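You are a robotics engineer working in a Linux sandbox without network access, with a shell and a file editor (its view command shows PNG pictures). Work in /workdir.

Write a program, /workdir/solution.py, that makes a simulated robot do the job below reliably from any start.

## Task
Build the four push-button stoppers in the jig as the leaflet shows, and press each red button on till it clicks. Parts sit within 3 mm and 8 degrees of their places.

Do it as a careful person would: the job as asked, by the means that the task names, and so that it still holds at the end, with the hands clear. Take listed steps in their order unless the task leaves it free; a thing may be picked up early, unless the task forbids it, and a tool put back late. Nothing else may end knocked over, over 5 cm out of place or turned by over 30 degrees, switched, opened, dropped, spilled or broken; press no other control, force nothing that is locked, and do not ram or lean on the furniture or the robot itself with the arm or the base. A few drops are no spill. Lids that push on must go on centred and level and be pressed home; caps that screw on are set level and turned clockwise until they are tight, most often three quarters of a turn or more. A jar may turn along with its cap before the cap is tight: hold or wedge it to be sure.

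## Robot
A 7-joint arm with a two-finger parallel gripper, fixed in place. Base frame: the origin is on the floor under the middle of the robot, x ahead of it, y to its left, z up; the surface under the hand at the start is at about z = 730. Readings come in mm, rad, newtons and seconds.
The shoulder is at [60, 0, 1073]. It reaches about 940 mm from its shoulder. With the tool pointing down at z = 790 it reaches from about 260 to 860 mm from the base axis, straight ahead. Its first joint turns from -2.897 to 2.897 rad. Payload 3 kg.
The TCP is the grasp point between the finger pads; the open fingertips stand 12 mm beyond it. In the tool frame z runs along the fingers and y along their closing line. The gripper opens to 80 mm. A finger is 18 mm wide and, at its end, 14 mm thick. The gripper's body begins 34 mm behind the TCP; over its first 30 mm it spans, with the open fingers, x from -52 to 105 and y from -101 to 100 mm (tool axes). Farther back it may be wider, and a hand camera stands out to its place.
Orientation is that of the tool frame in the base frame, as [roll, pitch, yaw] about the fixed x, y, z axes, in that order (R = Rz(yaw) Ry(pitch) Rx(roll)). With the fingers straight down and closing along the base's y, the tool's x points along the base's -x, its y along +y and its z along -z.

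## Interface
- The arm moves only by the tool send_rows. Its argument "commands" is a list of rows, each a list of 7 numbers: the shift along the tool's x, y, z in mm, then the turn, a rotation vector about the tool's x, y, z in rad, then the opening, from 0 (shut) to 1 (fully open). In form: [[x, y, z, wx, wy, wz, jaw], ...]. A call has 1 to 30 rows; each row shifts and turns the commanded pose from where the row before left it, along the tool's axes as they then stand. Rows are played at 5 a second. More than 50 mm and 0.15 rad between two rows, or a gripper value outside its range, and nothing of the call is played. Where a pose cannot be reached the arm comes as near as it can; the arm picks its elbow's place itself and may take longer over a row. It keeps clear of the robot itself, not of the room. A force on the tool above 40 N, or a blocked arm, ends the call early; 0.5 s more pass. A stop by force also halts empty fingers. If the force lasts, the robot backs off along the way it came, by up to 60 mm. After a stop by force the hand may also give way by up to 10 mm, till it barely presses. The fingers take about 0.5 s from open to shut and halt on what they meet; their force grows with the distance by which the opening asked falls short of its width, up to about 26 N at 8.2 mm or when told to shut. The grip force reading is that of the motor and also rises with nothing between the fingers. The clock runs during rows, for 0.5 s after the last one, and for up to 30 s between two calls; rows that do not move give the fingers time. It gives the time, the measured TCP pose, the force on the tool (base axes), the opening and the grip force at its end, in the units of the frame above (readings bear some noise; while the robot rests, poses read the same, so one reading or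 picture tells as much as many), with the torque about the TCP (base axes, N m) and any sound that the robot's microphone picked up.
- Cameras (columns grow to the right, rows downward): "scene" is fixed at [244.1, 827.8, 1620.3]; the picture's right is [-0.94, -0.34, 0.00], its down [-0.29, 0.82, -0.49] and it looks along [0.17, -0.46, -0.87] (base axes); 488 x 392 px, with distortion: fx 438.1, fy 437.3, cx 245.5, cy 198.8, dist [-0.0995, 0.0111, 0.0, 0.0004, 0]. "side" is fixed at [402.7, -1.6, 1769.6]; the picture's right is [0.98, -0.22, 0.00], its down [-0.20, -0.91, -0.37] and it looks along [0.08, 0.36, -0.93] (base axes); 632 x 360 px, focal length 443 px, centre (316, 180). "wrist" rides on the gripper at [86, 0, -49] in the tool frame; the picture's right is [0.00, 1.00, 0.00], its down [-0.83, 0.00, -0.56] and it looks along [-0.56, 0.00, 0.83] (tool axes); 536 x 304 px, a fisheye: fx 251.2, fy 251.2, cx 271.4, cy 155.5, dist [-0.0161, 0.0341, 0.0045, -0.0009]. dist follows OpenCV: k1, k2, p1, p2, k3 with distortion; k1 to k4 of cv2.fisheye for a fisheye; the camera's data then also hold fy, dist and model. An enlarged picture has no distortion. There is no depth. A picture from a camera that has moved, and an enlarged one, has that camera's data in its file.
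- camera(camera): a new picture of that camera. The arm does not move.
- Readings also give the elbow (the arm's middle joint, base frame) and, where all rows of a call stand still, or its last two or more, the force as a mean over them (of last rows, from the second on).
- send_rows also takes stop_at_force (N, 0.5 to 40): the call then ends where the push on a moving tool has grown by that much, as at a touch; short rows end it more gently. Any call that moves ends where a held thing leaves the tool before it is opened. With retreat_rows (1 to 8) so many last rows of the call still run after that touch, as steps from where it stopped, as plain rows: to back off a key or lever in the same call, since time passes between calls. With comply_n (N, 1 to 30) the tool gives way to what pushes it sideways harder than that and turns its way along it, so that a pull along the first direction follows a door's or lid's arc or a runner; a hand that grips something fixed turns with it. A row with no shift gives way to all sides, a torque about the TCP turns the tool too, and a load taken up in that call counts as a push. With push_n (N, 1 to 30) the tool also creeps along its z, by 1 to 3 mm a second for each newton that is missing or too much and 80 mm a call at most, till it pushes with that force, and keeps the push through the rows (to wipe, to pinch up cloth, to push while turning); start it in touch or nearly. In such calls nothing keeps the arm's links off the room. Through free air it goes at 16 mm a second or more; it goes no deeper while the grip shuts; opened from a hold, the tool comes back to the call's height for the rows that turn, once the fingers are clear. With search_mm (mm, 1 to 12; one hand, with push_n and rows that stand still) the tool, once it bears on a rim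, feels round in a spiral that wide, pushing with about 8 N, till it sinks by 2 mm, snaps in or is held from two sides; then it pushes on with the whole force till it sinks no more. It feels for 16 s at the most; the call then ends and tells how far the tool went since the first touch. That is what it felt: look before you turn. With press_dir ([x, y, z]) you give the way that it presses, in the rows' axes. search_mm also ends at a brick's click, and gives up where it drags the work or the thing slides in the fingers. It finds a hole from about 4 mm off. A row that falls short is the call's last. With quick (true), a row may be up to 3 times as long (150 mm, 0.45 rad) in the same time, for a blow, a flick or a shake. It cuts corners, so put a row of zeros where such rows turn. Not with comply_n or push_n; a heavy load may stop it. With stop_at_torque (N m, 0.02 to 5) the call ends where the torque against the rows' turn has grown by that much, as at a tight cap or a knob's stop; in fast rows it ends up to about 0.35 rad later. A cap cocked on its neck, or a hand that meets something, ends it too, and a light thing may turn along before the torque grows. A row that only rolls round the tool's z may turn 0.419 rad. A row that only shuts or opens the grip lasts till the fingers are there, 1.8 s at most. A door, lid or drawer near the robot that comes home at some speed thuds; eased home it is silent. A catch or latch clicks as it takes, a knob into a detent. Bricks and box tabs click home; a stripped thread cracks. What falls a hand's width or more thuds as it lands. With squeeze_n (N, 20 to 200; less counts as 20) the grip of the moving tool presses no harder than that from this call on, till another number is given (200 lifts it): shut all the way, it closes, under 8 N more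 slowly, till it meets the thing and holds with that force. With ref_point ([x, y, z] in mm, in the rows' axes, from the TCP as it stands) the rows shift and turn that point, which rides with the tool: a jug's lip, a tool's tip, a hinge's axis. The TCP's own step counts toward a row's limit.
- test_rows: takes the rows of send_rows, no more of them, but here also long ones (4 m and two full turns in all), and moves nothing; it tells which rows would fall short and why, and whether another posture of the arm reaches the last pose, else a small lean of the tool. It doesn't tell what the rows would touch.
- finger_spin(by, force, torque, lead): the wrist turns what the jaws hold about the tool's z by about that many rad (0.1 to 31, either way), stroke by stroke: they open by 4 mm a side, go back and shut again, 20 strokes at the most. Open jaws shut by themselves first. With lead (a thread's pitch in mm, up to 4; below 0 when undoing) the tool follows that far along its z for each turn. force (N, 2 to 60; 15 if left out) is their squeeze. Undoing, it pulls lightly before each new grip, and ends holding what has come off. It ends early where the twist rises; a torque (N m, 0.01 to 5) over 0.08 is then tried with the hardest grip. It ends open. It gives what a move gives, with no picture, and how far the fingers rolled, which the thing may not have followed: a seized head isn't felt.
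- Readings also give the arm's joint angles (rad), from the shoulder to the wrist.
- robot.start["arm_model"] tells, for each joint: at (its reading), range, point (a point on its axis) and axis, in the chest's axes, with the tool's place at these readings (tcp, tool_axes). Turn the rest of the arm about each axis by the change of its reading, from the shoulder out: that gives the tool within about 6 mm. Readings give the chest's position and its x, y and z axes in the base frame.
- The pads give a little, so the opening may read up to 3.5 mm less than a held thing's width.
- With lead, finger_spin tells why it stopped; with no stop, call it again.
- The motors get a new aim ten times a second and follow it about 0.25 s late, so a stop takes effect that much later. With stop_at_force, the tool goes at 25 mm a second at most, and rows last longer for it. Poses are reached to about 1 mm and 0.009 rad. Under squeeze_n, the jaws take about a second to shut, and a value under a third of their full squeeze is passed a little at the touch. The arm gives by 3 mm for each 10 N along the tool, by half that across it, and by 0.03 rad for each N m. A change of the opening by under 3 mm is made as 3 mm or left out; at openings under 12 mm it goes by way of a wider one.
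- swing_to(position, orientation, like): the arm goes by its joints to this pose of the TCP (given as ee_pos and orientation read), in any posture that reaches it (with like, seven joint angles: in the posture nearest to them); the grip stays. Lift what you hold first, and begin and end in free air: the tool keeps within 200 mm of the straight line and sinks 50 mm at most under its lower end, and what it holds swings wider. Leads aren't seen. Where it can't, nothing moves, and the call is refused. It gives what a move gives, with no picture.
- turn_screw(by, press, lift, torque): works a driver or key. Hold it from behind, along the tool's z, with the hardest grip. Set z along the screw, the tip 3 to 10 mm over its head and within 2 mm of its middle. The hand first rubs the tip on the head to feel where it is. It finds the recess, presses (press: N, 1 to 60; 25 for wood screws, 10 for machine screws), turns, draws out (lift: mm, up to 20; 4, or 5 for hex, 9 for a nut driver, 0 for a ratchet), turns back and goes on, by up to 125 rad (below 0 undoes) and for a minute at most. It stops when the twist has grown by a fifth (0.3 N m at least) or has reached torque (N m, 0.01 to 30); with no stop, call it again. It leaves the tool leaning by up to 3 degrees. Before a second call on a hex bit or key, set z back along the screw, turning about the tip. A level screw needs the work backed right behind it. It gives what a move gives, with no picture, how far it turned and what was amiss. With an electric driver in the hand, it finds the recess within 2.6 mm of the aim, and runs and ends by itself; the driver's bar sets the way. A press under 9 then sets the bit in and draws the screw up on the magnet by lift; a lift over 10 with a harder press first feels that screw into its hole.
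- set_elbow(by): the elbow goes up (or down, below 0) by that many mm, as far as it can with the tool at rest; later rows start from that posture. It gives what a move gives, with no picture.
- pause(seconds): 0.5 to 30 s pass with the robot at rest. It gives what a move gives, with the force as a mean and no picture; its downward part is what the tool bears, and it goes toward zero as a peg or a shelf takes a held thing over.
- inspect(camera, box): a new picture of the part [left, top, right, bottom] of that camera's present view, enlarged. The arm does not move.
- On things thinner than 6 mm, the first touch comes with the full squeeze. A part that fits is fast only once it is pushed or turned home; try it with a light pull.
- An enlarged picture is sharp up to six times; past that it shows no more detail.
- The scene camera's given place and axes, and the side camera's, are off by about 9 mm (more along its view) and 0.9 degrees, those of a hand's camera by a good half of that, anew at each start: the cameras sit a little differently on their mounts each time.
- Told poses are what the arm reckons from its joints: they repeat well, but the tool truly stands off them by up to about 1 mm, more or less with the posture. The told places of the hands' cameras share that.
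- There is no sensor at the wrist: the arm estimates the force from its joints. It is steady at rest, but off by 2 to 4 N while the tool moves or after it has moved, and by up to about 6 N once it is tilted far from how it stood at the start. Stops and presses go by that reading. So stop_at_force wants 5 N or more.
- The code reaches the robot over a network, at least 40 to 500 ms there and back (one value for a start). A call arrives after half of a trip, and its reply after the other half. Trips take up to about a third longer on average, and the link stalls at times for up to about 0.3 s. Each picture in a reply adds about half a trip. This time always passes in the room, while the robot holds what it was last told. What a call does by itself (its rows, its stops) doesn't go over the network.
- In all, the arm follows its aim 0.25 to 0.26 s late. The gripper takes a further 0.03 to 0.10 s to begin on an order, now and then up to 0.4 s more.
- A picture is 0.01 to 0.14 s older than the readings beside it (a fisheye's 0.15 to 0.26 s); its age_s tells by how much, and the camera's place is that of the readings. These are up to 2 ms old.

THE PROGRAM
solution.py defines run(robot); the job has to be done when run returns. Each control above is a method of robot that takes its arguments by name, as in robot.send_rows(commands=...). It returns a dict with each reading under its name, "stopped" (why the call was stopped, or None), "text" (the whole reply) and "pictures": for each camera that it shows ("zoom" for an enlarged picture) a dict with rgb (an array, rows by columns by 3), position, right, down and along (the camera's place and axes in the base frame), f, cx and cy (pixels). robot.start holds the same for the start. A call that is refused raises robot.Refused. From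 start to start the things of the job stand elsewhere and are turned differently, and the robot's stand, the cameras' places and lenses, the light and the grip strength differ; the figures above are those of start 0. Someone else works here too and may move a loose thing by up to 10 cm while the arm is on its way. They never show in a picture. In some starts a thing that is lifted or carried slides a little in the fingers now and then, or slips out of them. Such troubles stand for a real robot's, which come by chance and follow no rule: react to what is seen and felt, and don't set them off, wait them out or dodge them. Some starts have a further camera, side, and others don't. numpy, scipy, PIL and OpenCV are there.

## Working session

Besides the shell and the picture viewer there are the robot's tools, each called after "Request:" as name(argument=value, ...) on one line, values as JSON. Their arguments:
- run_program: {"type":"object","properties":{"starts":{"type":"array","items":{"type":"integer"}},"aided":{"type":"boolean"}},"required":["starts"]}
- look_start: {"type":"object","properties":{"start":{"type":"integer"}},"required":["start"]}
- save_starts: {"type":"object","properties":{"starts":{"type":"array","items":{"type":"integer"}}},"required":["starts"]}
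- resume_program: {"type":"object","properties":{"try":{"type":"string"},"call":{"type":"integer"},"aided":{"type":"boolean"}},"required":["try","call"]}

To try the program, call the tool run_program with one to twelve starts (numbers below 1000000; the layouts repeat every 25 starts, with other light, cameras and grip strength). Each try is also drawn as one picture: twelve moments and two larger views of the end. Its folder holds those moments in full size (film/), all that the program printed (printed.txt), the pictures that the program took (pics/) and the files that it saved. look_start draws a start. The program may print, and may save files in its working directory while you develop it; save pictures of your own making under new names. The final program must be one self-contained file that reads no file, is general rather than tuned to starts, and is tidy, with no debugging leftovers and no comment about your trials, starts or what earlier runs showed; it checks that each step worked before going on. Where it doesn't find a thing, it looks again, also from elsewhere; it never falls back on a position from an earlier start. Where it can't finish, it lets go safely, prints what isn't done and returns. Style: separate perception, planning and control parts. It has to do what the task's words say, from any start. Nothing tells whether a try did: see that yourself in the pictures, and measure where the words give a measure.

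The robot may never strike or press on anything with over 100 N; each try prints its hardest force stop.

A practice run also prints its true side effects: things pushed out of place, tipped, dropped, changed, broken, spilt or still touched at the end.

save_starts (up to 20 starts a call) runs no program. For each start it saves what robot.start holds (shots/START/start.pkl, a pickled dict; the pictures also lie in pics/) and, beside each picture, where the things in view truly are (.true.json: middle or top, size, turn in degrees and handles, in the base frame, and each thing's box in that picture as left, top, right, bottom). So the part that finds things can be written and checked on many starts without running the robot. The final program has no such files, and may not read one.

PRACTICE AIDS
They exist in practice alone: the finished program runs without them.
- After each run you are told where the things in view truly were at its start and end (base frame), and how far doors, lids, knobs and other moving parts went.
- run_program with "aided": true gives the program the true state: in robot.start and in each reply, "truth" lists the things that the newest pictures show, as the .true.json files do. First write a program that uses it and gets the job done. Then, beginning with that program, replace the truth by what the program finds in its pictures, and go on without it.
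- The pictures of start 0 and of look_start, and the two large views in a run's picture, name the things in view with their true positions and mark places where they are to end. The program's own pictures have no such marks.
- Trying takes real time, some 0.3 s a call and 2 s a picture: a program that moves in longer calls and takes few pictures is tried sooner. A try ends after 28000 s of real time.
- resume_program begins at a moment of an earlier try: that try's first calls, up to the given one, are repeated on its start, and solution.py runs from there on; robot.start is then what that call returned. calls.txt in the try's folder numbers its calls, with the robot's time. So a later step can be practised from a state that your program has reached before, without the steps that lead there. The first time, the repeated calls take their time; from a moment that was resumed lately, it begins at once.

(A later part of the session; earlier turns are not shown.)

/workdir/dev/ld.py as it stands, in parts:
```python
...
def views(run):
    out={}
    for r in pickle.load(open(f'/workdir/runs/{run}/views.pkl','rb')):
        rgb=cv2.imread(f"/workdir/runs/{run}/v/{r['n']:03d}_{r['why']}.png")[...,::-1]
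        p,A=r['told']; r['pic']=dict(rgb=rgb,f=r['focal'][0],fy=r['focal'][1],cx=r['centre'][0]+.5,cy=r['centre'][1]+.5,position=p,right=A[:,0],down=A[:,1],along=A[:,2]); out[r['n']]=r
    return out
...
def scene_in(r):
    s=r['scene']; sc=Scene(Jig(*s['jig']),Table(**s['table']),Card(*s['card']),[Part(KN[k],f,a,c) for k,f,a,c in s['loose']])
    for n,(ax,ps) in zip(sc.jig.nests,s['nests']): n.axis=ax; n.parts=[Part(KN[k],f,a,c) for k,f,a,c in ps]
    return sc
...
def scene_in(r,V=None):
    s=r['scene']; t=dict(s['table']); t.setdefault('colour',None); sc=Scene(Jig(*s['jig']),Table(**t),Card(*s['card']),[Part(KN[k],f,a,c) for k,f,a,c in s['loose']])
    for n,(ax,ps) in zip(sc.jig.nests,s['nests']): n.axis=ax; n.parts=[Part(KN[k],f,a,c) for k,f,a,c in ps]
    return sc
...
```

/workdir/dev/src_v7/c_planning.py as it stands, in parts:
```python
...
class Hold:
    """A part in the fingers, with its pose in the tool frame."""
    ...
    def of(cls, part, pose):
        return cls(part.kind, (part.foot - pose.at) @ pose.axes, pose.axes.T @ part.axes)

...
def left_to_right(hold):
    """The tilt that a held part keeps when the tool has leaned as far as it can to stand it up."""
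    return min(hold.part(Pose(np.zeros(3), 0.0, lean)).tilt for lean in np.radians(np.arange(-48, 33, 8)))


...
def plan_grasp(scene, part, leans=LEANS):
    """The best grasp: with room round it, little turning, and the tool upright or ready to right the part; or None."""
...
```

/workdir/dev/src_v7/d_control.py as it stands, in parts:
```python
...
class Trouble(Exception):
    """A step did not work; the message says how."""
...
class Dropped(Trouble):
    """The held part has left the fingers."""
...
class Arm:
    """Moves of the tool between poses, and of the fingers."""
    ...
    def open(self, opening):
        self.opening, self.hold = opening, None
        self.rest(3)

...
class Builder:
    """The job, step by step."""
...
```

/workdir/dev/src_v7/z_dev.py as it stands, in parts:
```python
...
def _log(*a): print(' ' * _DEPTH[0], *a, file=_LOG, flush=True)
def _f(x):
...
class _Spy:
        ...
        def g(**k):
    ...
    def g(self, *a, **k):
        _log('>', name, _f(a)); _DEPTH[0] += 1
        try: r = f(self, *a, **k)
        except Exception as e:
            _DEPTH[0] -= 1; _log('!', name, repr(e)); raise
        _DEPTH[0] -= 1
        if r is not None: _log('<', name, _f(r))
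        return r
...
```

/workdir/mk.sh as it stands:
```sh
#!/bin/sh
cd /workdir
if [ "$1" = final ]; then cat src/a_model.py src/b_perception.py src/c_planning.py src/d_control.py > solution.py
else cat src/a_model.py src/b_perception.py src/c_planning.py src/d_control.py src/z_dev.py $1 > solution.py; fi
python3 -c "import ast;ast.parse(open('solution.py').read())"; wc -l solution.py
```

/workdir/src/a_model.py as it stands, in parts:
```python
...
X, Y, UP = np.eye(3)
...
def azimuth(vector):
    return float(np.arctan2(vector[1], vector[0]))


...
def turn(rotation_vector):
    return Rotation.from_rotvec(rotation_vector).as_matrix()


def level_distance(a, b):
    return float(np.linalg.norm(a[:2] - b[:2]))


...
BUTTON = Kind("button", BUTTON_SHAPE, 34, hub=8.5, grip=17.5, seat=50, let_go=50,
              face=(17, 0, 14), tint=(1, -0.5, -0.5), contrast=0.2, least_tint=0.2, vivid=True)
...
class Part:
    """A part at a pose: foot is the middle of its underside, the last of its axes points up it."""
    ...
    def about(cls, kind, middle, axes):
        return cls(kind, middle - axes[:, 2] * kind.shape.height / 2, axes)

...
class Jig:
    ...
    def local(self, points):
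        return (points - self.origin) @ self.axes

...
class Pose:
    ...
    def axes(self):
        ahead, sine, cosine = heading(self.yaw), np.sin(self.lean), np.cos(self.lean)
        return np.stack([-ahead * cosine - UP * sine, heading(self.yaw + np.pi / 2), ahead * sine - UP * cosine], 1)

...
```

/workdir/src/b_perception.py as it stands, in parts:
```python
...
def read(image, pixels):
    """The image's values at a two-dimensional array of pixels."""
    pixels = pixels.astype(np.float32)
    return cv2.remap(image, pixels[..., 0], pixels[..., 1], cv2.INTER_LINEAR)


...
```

Request:
run_program(starts=[37,41], aided=true)

```text
start 37: the program ran to its end; ended at 1868 s after 1002 calls; force stops 0; side effects: none; picture: runs/034_start37/film.png
truly, at the start (base frame, mm): valve stem middle [389.0, 590.0, 758.0], turned -172.0 degrees; valve seal middle [60.0, 561.0, 734.0], turned -80.0 degrees; cream stopper body middle [291.0, 356.0, 749.0], turned 67.0 degrees; button spring middle [342.0, 394.0, 737.0], turned -47.0 degrees; valve stem middle [145.0, 539.0, 758.0], turned -62.0 degrees; valve seal middle [242.0, 703.0, 734.0], turned -34.0 degrees; black stopper body middle [630.0, 16.0, 749.0], turned 78.0 degrees; button spring middle [395.0, 369.0, 737.0], turned 108.0 degrees; valve stem middle [251.0, 468.0, 758.0], turned -70.0 degrees; valve seal middle [474.0, 490.0, 734.0], turned -118.0 degrees; black stopper body middle [604.0, 120.0, 749.0], turned -71.0 degrees; button spring middle [735.0, 289.0, 737.0], turned -84.0 degrees; valve stem middle [316.0, 657.0, 758.0], turned -161.0 degrees; valve seal middle [454.0, 282.0, 734.0], turned 176.0 degrees; cream stopper body middle [624.0, 319.0, 749.0], turned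 -108.0 degrees; button spring middle [372.0, 334.0, 737.0], turned -179.0 degrees
truly, at the end (base frame, mm): valve stem middle [389.0, 590.0, 758.0], turned -172.0 degrees; valve seal middle [60.0, 561.0, 734.0], turned -80.0 degrees; cream stopper body middle [315.0, 290.0, 754.0], turned 63.0 degrees; button spring middle [342.0, 394.0, 737.0], turned -47.0 degrees; valve stem middle [145.0, 539.0, 758.0], turned -62.0 degrees; valve seal middle [242.0, 703.0, 734.0], turned -34.0 degrees; black stopper body middle [630.0, 16.0, 749.0], turned 78.0 degrees; button spring middle [395.0, 369.0, 737.0], turned 108.0 degrees; valve stem middle [251.0, 468.0, 758.0], turned -70.0 degrees; valve seal middle [474.0, 490.0, 734.0], turned -118.0 degrees; black stopper body middle [579.0, 176.0, 749.0], turned 95.0 degrees; button spring middle [735.0, 289.0, 737.0], turned -84.0 degrees; valve stem middle [316.0, 657.0, 758.0], turned -161.0 degrees; valve seal middle [454.0, 282.0, 734.0], turned 176.0 degrees; cream stopper body middle [624.0, 319.0, 749.0], turned -108.0 degrees; button spring middle [372.0, 334.0, 737.0], turned -179.0 degrees
Not done: black body Dropped('the black body left the fingers'); button 180: found [180] hold True astray 1; cream body Dropped('the cream body left the fingers'); black body 178: found [178] hold True astray 1; button Dropped('the button left the fingers')

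start 41: the program ran to its end; ended at 1226 s after 687 calls; force stops 0; side effects: none; picture: runs/034_start41/film.png
truly, at the start (base frame, mm): valve stem middle [891.0, 229.0, 758.0], turned 178.0 degrees; valve seal middle [606.0, 190.0, 734.0], turned 93.0 degrees; cream stopper body middle [787.0, -108.0, 749.0], turned 12.0 degrees; button spring middle [498.0, -261.0, 737.0], turned -138.0 degrees; valve stem middle [819.0, 132.0, 758.0], turned -54.0 degrees; valve seal middle [616.0, -112.0, 734.0], turned -110.0 degrees; black stopper body middle [604.0, -378.0, 749.0], turned -3.0 degrees; button spring middle [544.0, -93.0, 737.0], turned -35.0 degrees; valve stem middle [614.0, 242.0, 758.0], turned -153.0 degrees; valve seal middle [557.0, 116.0, 734.0], turned 18.0 degrees; black stopper body middle [777.0, -504.0, 749.0], turned -54.0 degrees; button spring middle [606.0, 79.0, 737.0], turned -6.0 degrees; valve stem middle [731.0, 260.0, 758.0], turned -19.0 degrees; valve seal middle [791.0, -1.0, 734.0], turned 137.0 degrees; cream stopper body middle [716.0, -387.0, 749.0], turned 134.0 degrees; button spring middle [535.0, -171.0, 737.0], turned 17.0 degrees
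truly, at the end (base frame, mm): valve stem middle [891.0, 229.0, 758.0], turned 178.0 degrees; valve seal middle [606.0, 190.0, 734.0], turned 93.0 degrees; cream stopper body middle [691.0, 165.0, 749.0], turned 75.0 degrees; button spring middle [498.0, -261.0, 737.0], turned -138.0 degrees; valve stem middle [819.0, 132.0, 758.0], turned -54.0 degrees; valve seal middle [616.0, -112.0, 734.0], turned -110.0 degrees; black stopper body middle [571.0, -15.0, 749.0], turned 31.0 degrees; button spring middle [544.0, -93.0, 737.0], turned -35.0 degrees; valve stem middle [614.0, 242.0, 758.0], turned -153.0 degrees; valve seal middle [557.0, 116.0, 734.0], turned 18.0 degrees; black stopper body middle [777.0, -504.0, 749.0], turned -54.0 degrees; button spring middle [606.0, 79.0, 737.0], turned -6.0 degrees; valve stem middle [731.0, 260.0, 758.0], turned -19.0 degrees; valve seal middle [791.0, -1.0, 734.0], turned 137.0 degrees; cream stopper body middle [716.0, -387.0, 749.0], turned 134.0 degrees; button spring middle [535.0, -171.0, 737.0], turned 17.0 degrees
Not done: black body 179: found [179] hold True astray 0; button: no flip; cream body 179: found [179] hold True astray 0; black body 78: found [75] hold True astray 0; button: no flip
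```

```bash
cd /workdir; . dev/show.sh; story 034_start37 "" 9999 150 | cut -c1-150; echo; story 034_start41 "" 9999 150 | cut -c1-150
```

```text
#45 take black body   s0.82 (603,119,758) y187 l35> o68 r10.3>]
#90 fallen <black body [593.8, 108.3, 750.9] ax[-0.25, 0.94, 0.21] s0.83> T[0.1, -0.2, -0.9]
#90 INJ flipped <black body [593.8, 108.3, 750.9] ax[-0.25, 0.94, 0.21] s0.83>
#90 take black body [-0.25, 0.94, 0.21]  s0.83 (585,140,767) y106 l25> o68 r5.0>]
#138 fallen <black body [577.9, 148.6, 768.6] ax[0.01, -0.03, -1.0] s0.72> T[-0.0, -0.1, -0.6]
#138 INJ flipped <black body [577.9, 148.6, 768.6] ax[0.01, -0.03, -1.0] s0.72>
#138 INJ forget <black body [577.9, 148.6, 768.6] ax[0.01, -0.03, -1.0] s0.72>
#138 > search [black body, [610.1, 118.7, 749.5]]
#146 fallen <black body [578.1, 149.0, 768.4] ax[0.01, -0.03, -1.0] s0.76> T[-0.3, -0.4, -0.4]
#146 take black body [0.01, -0.03, -1.0]  s0.76 (578,148,753) y86 l35> o68 r9.0>]
#198 fallen <black body [582.3, 171.0, 750.9] ax[-0.07, -0.97, 0.21] s0.78> T[0.1, -0.5, -1.0]
#198 take black body [-0.07, -0.97, 0.21]  s0.78 (580,143,757) y88 l15> o68 r17.2>]
#225 fallen <black body [578.1, 145.5, 730.3] ax s0.73> T[-0.1, -0.5, -0.3]
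#225 take black body   s0.73 (578,145,760) y41 l0> o68 r30.0>]
#232 t469.3 n5  [577.6, 145.0, 833.6] F [-0.7, -1.3, 0.4] w 0.0 29.1 stopped in row 5: the held thing left the tool
#233 ! take Dropped('the black body left the fingers')
#234 > search [black body, [577.6, 145.0, 833.6]]
#242 fallen <black body [591.4, 122.5, 750.8] ax[0.51, -0.83, 0.21] s0.76> T[-0.1, -0.6, -0.8]
#242 take button   s0.76 (445,166,753) y178 l35> o52 r9.0>]
#311 fallen <button [438.3, 140.1, 748.0] ax[-0.36, 0.93, -0.0] s0.90> 
#311 INJ flipped <button [438.3, 140.1, 748.0] ax[-0.36, 0.93, -0.0] s0.90>
#311 take button [-0.36, 0.93, -0.0]  s0.90 (435,148,751) y110 l25> o52 r8.2>]
#373 fallen <button [424.0, 161.3, 747.7] ax[0.0, -0.0, -1.0] s0.90> 
#373 INJ flipped <button [424.0, 161.3, 747.7] ax[0.0, -0.0, -1.0] s0.90>
#373 INJ forget <button [424.0, 161.3, 747.7] ax[0.0, -0.0, -1.0] s0.90>
#373 > search [button, [465.2, 191.3, 739.2]]
#381 fallen <button [424.1, 161.2, 747.9] ax[-0.0, -0.0, -1.0] s0.91> 
#381 take button [-0.0, -0.0, -1.0]  s0.91 (424,161,753) y159 l35> o52 r9.0>]
#440 fallen <button [411.4, 167.6, 747.7] ax[0.4, -0.91, 0.0] s0.94> 
#440 take button [0.4, -0.91, 0.0]  s0.94 (414,159,747) y-65 l-45> o52 r9.6>]
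#506 fallen <button [425.9, 161.9, 730.3] ax s0.91> 
#506 take button   s0.86 (489,226,747) y43 l0> o52 r11.3>]
#526 fallen <button [495.2, 203.5, 730.3] ax s0.91> 
#526 take cream body   s0.79 (290,356,758) y137 l35> o68 r9.8>]
#585 fallen <cream body [290.4, 333.0, 750.5] ax[-0.71, 0.67, 0.23] s0.84> T[0.0, -0.7, -0.8]
#585 INJ flipped <cream body [290.4, 333.0, 750.5] ax[-0.71, 0.67, 0.23] s0.84>
#585 take cream body [-0.71, 0.67, 0.23]  s0.84 (270,352,756) y140 l35> o68 r12.1>]
#637 fallen <cream body [275.2, 341.5, 768.4] ax[0.01, -0.02, -1.0] s0.81> T[0.5, -0.1, -0.4]
#637 INJ flipped <cream body [275.2, 341.5, 768.4] ax[0.01, -0.02, -1.0] s0.81>
#637 INJ forget <cream body [275.2, 341.5, 768.4] ax[0.01, -0.02, -1.0] s0.81>
#637 > search [cream body, [319.4, 368.4, 749.4]]
#645 fallen <cream body [275.1, 341.4, 768.4] ax[0.02, -0.01, -1.0] s0.82> T[0.5, -0.3, -0.4]
#645 take cream body [0.02, -0.01, -1.0]  s0.82 (275,341,753) y153 l35> o68 r9.0>]
#713 fallen <cream body [288.5, 332.2, 750.9] ax[-0.83, 0.52, 0.21] s0.84> T[0.3, -0.1, -0.9]
#713 take cream body [-0.83, 0.52, 0.21]  s0.84 (264,347,756) y145 l-35> o68 r27.1>]
#736 t1339.6 n5  [264.8, 345.9, 830.3] F [-1.5, -1.8, 1.7] w 0.0 0.0 stopped in row 5: the held thing left the tool
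#737 ! take Dropped('the cream body left the fingers')
#738 > search [cream body, [264.9, 346.1, 830.1]]
#753 fallen <cream body [296.5, 295.2, 750.9] ax[0.95, -0.22, 0.21] s0.83> T[0.4, -1.0, -0.9]
#753 take black body [0.51, -0.83, 0.21]  s0.76 (606,98,756) y-57 l25> o68 r22.6>]
#793 fallen <black body [577.8, 100.9, 768.3] ax[0.01, -0.03, -1.0] s0.76> T[-0.1, -0.3, -0.3]
#793 INJ flipped <black body [577.8, 100.9, 768.3] ax[0.01, -0.03, -1.0] s0.76>
#793 INJ forget <black body [577.8, 100.9, 768.3] ax[0.01, -0.03, -1.0] s0.76>
#793 > search [black body, [557.6, 60.5, 749.2]]
#801 fallen <black body [577.9, 100.8, 768.7] ax[0.01, -0.03, -1.0] s0.73> T[-0.2, -0.2, -0.7]
#801 take black body [0.01, -0.03, -1.0]  s0.73 (578,99,746) y111 l-45> o68 r10.0>]
#849 fallen <black body [594.7, 157.8, 751.7] ax[-0.64, 0.75, 0.2] s0.80> T[0.4, -0.9, -1.5]
#849 take black body [-0.64, 0.75, 0.2]  s0.80 (576,179,757) y-49 l15> o68 r30.0>]
#877 fallen <black body [578.9, 178.4, 730.3] ax s0.73> T[0.1, -0.4, -0.3]
#877 take black body   s0.73 (578,178,760) y44 l0> o68 r27.3>]
#898 fallen <black body [579.3, 176.3, 730.3] ax s0.71> T[-0.3, -0.3, -0.3]
#898 take button   s0.91 (425,161,753) y159 l35> o52 r9.0>]
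#968 fallen <button [416.0, 150.9, 747.8] ax[-0.39, 0.92, -0.0] s0.93> 
#968 INJ flipped <button [416.0, 150.9, 747.8] ax[-0.39, 0.92, -0.0] s0.93>
#968 take button [-0.39, 0.92, -0.0]  s0.93 (412,158,747) y-67 l-45> o52 r11.1>]
#982 t1833.2 n5  [413.4, 159.5, 820.6] F [1.0, 0.1, 3.3] w 0.0 31.0 stopped in row 5: the held thing left the tool
#983 ! put_down Dropped('the button left the fingers')
#984 > search [button, [413.4, 159.2, 820.5]]
#1001 fallen <button [407.0, 174.7, 747.9] ax[-0.0, 0.0, -1.0] s0.89> 

#44 take black body   s0.83 (602,-374,758) y130 l35> o68 r11.9>]
#93 fallen <black body [572.3, -40.1, 750.8] ax[0.03, 0.98, 0.21] s0.84> T[0.1, -0.5, -0.7]
#93 INJ flipped <black body [572.3, -40.1, 750.8] ax[0.03, 0.98, 0.21] s0.84>
#93 take black body [0.03, 0.98, 0.21]  s0.84 (573,-12,759) y91 l35> o68 r9.0>]
#154 fallen <black body [573.1, -28.2, 768.3] ax[0.0, -0.02, -1.0] s0.80> T[-0.1, 0.6, -0.3]
#154 INJ flipped <black body [573.1, -28.2, 768.3] ax[0.0, -0.02, -1.0] s0.80>
#154 INJ forget <black body [573.1, -28.2, 768.3] ax[0.0, -0.02, -1.0] s0.80>
#154 > search [black body, [628.6, -82.7, 749.3]]
#162 fallen <black body [572.9, -28.0, 768.4] ax[-0.0, -0.02, -1.0] s0.77> T[0.2, 0.5, -0.4]
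#162 take black body [-0.0, -0.02, -1.0]  s0.77 (572,-28,753) y82 l35> o68 r8.7>]
#224 fallen <black body [575.2, 9.0, 750.2] ax[-0.08, -0.97, 0.22] s0.84> T[0.4, -0.5, -0.3]
#224 take black body [-0.08, -0.97, 0.22]  s0.84 (572,-18,756) y86 l15> o68 r29.2>]
#256 fallen <black body [571.4, -18.2, 730.2] ax s0.80> T[0.6, 0.2, -0.2]
#256 take black body   s0.80 (571,-18,760) y3 l0> o68 r26.5>]
#276 fallen <black body [570.7, -14.8, 730.2] ax s0.79> T[0.3, -0.2, -0.2]
#276 take button   s0.85 (605,-234,753) y102 l35> o52 r8.3>]
#304 > search [button, [605.5, -234.0, 738.7]]
#318 fallen <button [605.5, -298.2, 730.2] ax s0.94> 
#318 < take False
#318 take cream body   s0.77 (786,-107,761) y-98 l-52> o68 r8.2>]
#375 fallen <cream body [689.1, 181.3, 750.4] ax[0.55, -0.81, 0.21] s0.81> T[0.5, 0.1, -0.4]
#375 INJ flipped <cream body [689.1, 181.3, 750.4] ax[0.55, -0.81, 0.21] s0.81>
#375 take cream body [0.55, -0.81, 0.21]  s0.81 (704,158,756) y121 l-45> o68 r9.6>]
#419 fallen <cream body [708.0, 171.9, 768.3] ax[0.0, -0.02, -1.0] s0.81> T[-0.0, 0.5, -0.3]
#419 INJ flipped <cream body [708.0, 171.9, 768.3] ax[0.0, -0.02, -1.0] s0.81>
#419 INJ forget <cream body [708.0, 171.9, 768.3] ax[0.0, -0.02, -1.0] s0.81>
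#419 > search [cream body, [716.1, 117.6, 749.3]]
#427 fallen <cream body [707.9, 171.7, 768.1] ax[0.0, -0.02, -1.0] s0.81> T[0.0, 0.8, -0.1]
#427 take cream body [0.0, -0.02, -1.0]  s0.81 (708,171,753) y130 l35> o68 r8.4>]
#483 fallen <cream body [699.9, 142.5, 750.5] ax[-0.62, 0.76, 0.2] s0.83> T[0.8, 0.0, -0.3]
#483 take cream body [-0.62, 0.76, 0.2]  s0.83 (682,164,756) y-52 l0> o68 r18.4>]
#512 fallen <cream body [699.0, 159.2, 730.2] ax s0.75> T[0.0, -0.2, -0.2]
#512 take cream body   s0.75 (699,159,760) y-1 l0> o68 r15.1>]
#532 fallen <cream body [691.0, 165.0, 730.2] ax s0.79> T[-0.0, 0.0, -0.2]
#532 take black body   s0.79 (570,-14,758) y-2 l-52> o68 r11.2>]
#572 fallen <black body [572.3, 8.8, 750.9] ax[-0.02, -0.98, 0.21] s0.83> T[0.1, -0.2, -0.9]
#572 INJ flipped <black body [572.3, 8.8, 750.9] ax[-0.02, -0.98, 0.21] s0.83>
#572 INJ forget <black body [572.3, 8.8, 750.9] ax[-0.02, -0.98, 0.21] s0.83>
#572 > search [black body, [552.2, -68.5, 754.9]]
#580 fallen <black body [572.6, 7.0, 748.7] ax[-0.03, -0.96, 0.26] s0.68> T[0.1, 1.3, 0.2]
#580 take black body [-0.03, -0.96, 0.26]  s0.68 (571,-20,756) y86 l15> o68 r30.0>]
#613 fallen <black body [573.7, -12.1, 730.2] ax s0.78> T[0.3, 0.1, -0.2]
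#613 take black body   s0.78 (573,-12,760) y4 l0> o68 r30.0>]
#633 fallen <black body [570.7, -15.2, 730.2] ax s0.79> T[0.3, 0.2, -0.2]
#633 take button   s0.94 (605,-298,753) y66 l35> o52 r8.9>]
#686 fallen <button [656.1, -374.5, 747.7] ax[0.44, 0.9, -0.0] s0.93> 
#686 INJ flipped <button [656.1, -374.5, 747.7] ax[0.44, 0.9, -0.0] s0.93>
```

```bash
cd /workdir; tail -32 runs/034_start41/log.txt | cut -c1-200; cat > /tmp/t6.py <<'E'
exec(open('/workdir/dev/ld.py').read())
V=views('034_start41'); r=V[max(V)]; sc=scene_in(r); print(sc.table, sc.jig.origin, sc.jig.facing, sc.card)
p=Part(BUTTON,np.array([656.1,-374.5,747.7]),turn(azimuth([0.44,0.9])*UP)@turn(np.pi/2*Y))
print([(q.kind.name,q.foot.round().tolist()) for q in sc.loose if level_distance(q.foot,p.foot)<130])
for q in (p,Part.about(BUTTON,p.middle,p.axes@turn(np.pi*X))):
    sc.loose.append(q); g=plan_grasp(sc,q); print(g and (g.pose,g.room,left_to_right(Hold.of(q,g.pose)))); sc.loose.pop()
E
python3 /tmp/t6.py
```

```text
   #666 t1192.5 n4  [631.4, -330.9, 824.3] F [-1.4, 1.5, -2.9] w 32.8 19.5
   #667 swing_to [-0.4, -0.2, 0.4] off 0.05 [-0.274, 0.707, -0.178, 1.733, -0.55, 0.81, -1.122]
   #668 swing_to [-0.3, -0.1, 0.1] off 0.08 [-0.367, 0.702, -0.072, 1.726, -0.634, 0.84, -1.079]
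   #669 t1195.6 n4  [640.3, -341.5, 822.9] F [-1.8, 2.3, -4.8] w 32.8 19.9
   #670 swing_to [-0.1, -0.3, 0.2] off 0.04 [-0.223, 0.834, -0.15, 1.569, -0.876, 1.094, -0.869]
   #671 swing_to [-0.2, -0.3, 0.0] off 0.09 [-0.291, 0.831, -0.065, 1.564, -0.937, 1.129, -0.845]
  > look_over [[210.0, 334.0, -128.0, -4.0]]
   #672 inspect
  < look_over [View, []]
  #673 t1199.0 n4  [640.6, -341.4, 774.2] F [-1.9, 2.3, -2.0] w 32.8 19.6
  #674 t1202.3 n14 {'stop_at_force': 6} [640.4, -341.7, 748.8] F [-2.6, 2.2, 0.6] w 32.8 20.3
  #675 t1203.7 n3  [640.3, -341.7, 748.0] F [-2.8, 2.3, -2.9] w 47.8 0.0
  #676 t1204.8 n3  [639.5, -341.9, 823.4] F [-2.2, 2.2, -2.1] w 47.8 0.0
  > study [button, [633.24, -355.26, 747.6]]
   > travel [<P [625.5, -368.2, 847.7] y58 l0>]
    #677 t1206.5 n5  [632.8, -354.9, 835.0] F [-1.1, 2.1, -1.9] w 47.8 0.2
    #678 swing_to [0.1, -0.1, 0.0] off 0.06 [-0.452, 0.71, -0.023, 1.667, -0.567, 0.866, -1.134]
    #679 t1209.1 n5  [625.7, -368.1, 847.8] F [-1.1, 1.6, -0.7] w 47.8 0.0
    #680 swing_to [-0.4, -0.3, 0.0] off 0.01 [-0.677, 0.665, 0.112, 1.705, -0.098, 0.777, -1.539]
    #681 swing_to [-0.1, -0.3, 0.1] off 0.01 [-0.583, 0.661, 0.007, 1.705, -0.005, 0.773, -1.593]
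   #682 t1211.7 n1  [625.8, -368.2, 847.8] F [-0.8, 0.9, -1.9] w 47.8 0.1
   #683 inspect
   > travel [<P [625.9, -342.1, 847.7] y-62 l0>]
    #684 t1216.0 n18  [625.8, -341.9, 848.0] F [0.7, 1.7, -1.3] w 47.8 0.0
   #685 t1216.7 n1  [625.8, -341.9, 848.0] F [0.7, 1.7, -1.2] w 47.8 0.0
   #686 inspect
   fallen <button [656.1, -374.5, 747.7] ax[0.44, 0.9, -0.0] s0.93> 
  < study True
 INJ flipped <button [656.1, -374.5, 747.7] ax[0.44, 0.9, -0.0] s0.93>
 > withdraw []
  #687 t1226.4 n3  [625.9, -341.6, 920.2] F [-1.3, -0.1, -0.7] w 47.8 0.1
 real 1434 cpu 420
Table(left=np.float64(-466.0), right=np.float64(463.0), near=np.float64(-253.0), far=330.0, walls=[1], colour=array([4.769025 , 4.5948057, 4.3907366], dtype=float32)) [697.98103777 -82.95595353 730.21179717] 0.004614725169348914 Card(foot=array([ 866.60654222, -195.21454524,  730.21179717]), facing=np.float64(-0.016482092205373455), lean=np.float64(0.5235987755982988))
[('button', [553.0, -313.0, 730.0]), ('cream body', [716.0, -386.0, 730.0])]
None
None
```

```bash
cd /workdir; for r in 029_start53 029_start56 029_start76 030_start53 030_start79 030_start85 030_start30 034_start37 021_start3 021_start5 021_start7 021_start8 021_start9 021_start11; do echo $r $(tail -1 runs/$r/log.txt) $(stat -c %y runs/$r/film.png | cut -c12-19); done; stat -c "%n %y" runs/03[12]*/film.png | cut -c1-55
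```

```text
029_start53 real 1519 cpu 99 00:00:00
029_start56 real 1208 cpu 77 00:00:00
029_start76 real 1360 cpu 63 00:00:00
030_start53 real 1189 cpu 63 00:00:00
030_start79 real 1134 cpu 75 00:00:00
030_start85 real 1146 cpu 63 00:00:00
030_start30 real 1111 cpu 62 00:00:00
034_start37 real 1906 cpu 440 00:00:00
021_start3 real 1140 cpu 60 00:00:00
021_start5 real 1159 cpu 75 00:00:00
021_start7 real 1069 cpu 60 00:00:00
021_start8 real 1192 cpu 44 00:00:00
021_start9 real 1228 cpu 88 00:00:00
021_start11 real 1278 cpu 60 00:00:00
runs/031_start12/film.png 1970-01-01 00:00:00.000000000
runs/031_start13/film.png 1970-01-01 00:00:00.000000000
runs/031_start14/film.png 1970-01-01 00:00:00.000000000
runs/031_start15/film.png 1970-01-01 00:00:00.000000000
runs/032_start16/film.png 1970-01-01 00:00:00.000000000
runs/032_start17/film.png 1970-01-01 00:00:00.000000000
runs/032_start18/film.png 1970-01-01 00:00:00.000000000
runs/032_start19/film.png 1970-01-01 00:00:00.000000000
```

```bash
cd /workdir; grep -A3 "held thing left" runs/0[23]*/log.txt | grep "! " | sed 's/^runs.//; s/.log.txt-  *! / /' | awk '!s[$1 $4 $5 NR-p[$1]<0]++ || 1' | awk '{k=$1; if(prev!=k" "$4" "$5) print $2,$4,$5; prev=k" "$4" "$5}' | sed 's/ left//' | sort | uniq -c; grep -h "held thing left" runs/0[23]*/log.txt | sed 's/^ *//; s/ F \[.*stopped//; s/: the held.*//' | cut -c1-70 | paste - - | head -30
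```

```text
      2 take black body
      3 take button
      2 take cream body
      1 travel black body
      3 travel button
      1 travel cream body
      1 travel seal
      1 travel stem
#338 t701.5 n9  [387.0, 531.3, 827.1] in row 5	#501 t1256.2 n5  [428.0, 194.4, 810.5] in row 4
#323 t847.1 n5  [560.9, 210.7, 834.7] in row 5	#341 t894.1 n15  [549.9, 264.8, 837.5] in row 6
#429 t1071.5 n10  [428.3, 308.4, 830.1] in row 3	#211 t396.5 n5  [425.5, 398.2, 833.0] in row 5
#212 t317.6 n29  [477.1, 111.0, 841.5] in row 14	#287 t452.1 n5  [840.2, 40.4, 831.2] in row 4
#454 t714.5 n24  [551.3, 95.6, 830.7] in row 13	#476 t807.0 n22  [490.0, 250.0, 828.9] in row 17
#493 t842.7 n5  [489.0, 224.1, 821.3] in row 5	#146 t228.5 n24  [674.7, 20.7, 850.2] in row 4
#306 t523.5 n17  [566.4, -195.2, 841.9] in row 14	#174 t281.1 n23  [466.0, -31.4, 826.5] in row 5
#537 t815.5 n5  [613.1, 411.4, 821.4] in row 5	#318 t1362.1 n5  [656.4, 334.9, 818.6] in row 4
#232 t469.3 n5  [577.6, 145.0, 833.6] in row 5	#736 t1339.6 n5  [264.8, 345.9, 830.3] in row 5
#982 t1833.2 n5  [413.4, 159.5, 820.6] in row 5	
```

```bash
cd /workdir; cat > dev/exp15.py <<'E'

# ---- experiment: let parts fall on purpose at the lift, on the way or over the nest
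_RNG = np.random.default_rng(None)
_ARMED = [None]; _send = Arm.send; _ROW = [0]
def _send2(self, rows, **o):
    fr = [x.name for x in _tb.extract_stack()]; how = _ARMED[0]
    due = how == 'lift' and 'take' in fr and not o and 'put_down' not in fr or 'insert' in fr and (how == 'carry' and 'travel' in fr or how == 'nest' and not o and 'travel' not in fr)
    if self.hold and due and len(rows) > 3:
        _ARMED[0] = None; jaw = (self.hold.kind.width + 10) / 80
        if how == 'lift':
            s = _RNG.choice([-1, 1]); k = len(rows) + 1
            rows = list(rows[:-1]) + [[0, 0, 0, 0, s * _RNG.uniform(0.05, 0.14), 0]] * 2 + [[*_RNG.uniform(-12, 12, 2), 0, 0, 0, 0]] * 2
        else:
            k = int(_RNG.integers(1, len(rows) - 1)) if how == 'nest' else int(len(rows) * _RNG.uniform(0.1, 1)) - 1
            rows = list(rows[:k + 2])
        self.robot.send_rows(commands=[[*map(float, r), 0.0 if i < k else jaw] for i, r in enumerate(rows[:30])])
        at = np.array(_LAST[0]['ee_pos']); _log('INJ drop', how, self.hold.kind.name, 'at', _f(_CUR[0].scene.jig.local(at)))
        self.reply = self.robot.send_rows(commands=[[0, 0, 0, 0, 0, 0, jaw]])
        kind = self.hold.kind; self.open(kind.width + 8); raise Dropped(kind)
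    return _send(self, rows, **o)
Arm.send = _send2
_add = Builder.add
def _add2(self, nest, kind):
    _ARMED[0] = _RNG.choice(['lift', 'carry', 'nest'], p=[0.35, 0.55, 0.1]) if _RNG.random() < 0.45 else None
    reason = _add(self, nest, kind)
    if reason: raise Trouble(f'{nest.name} {kind.name}: {reason}')
Builder.add = _add2
E
./mk.sh dev/exp15.py
```

```text
1997 solution.py
```

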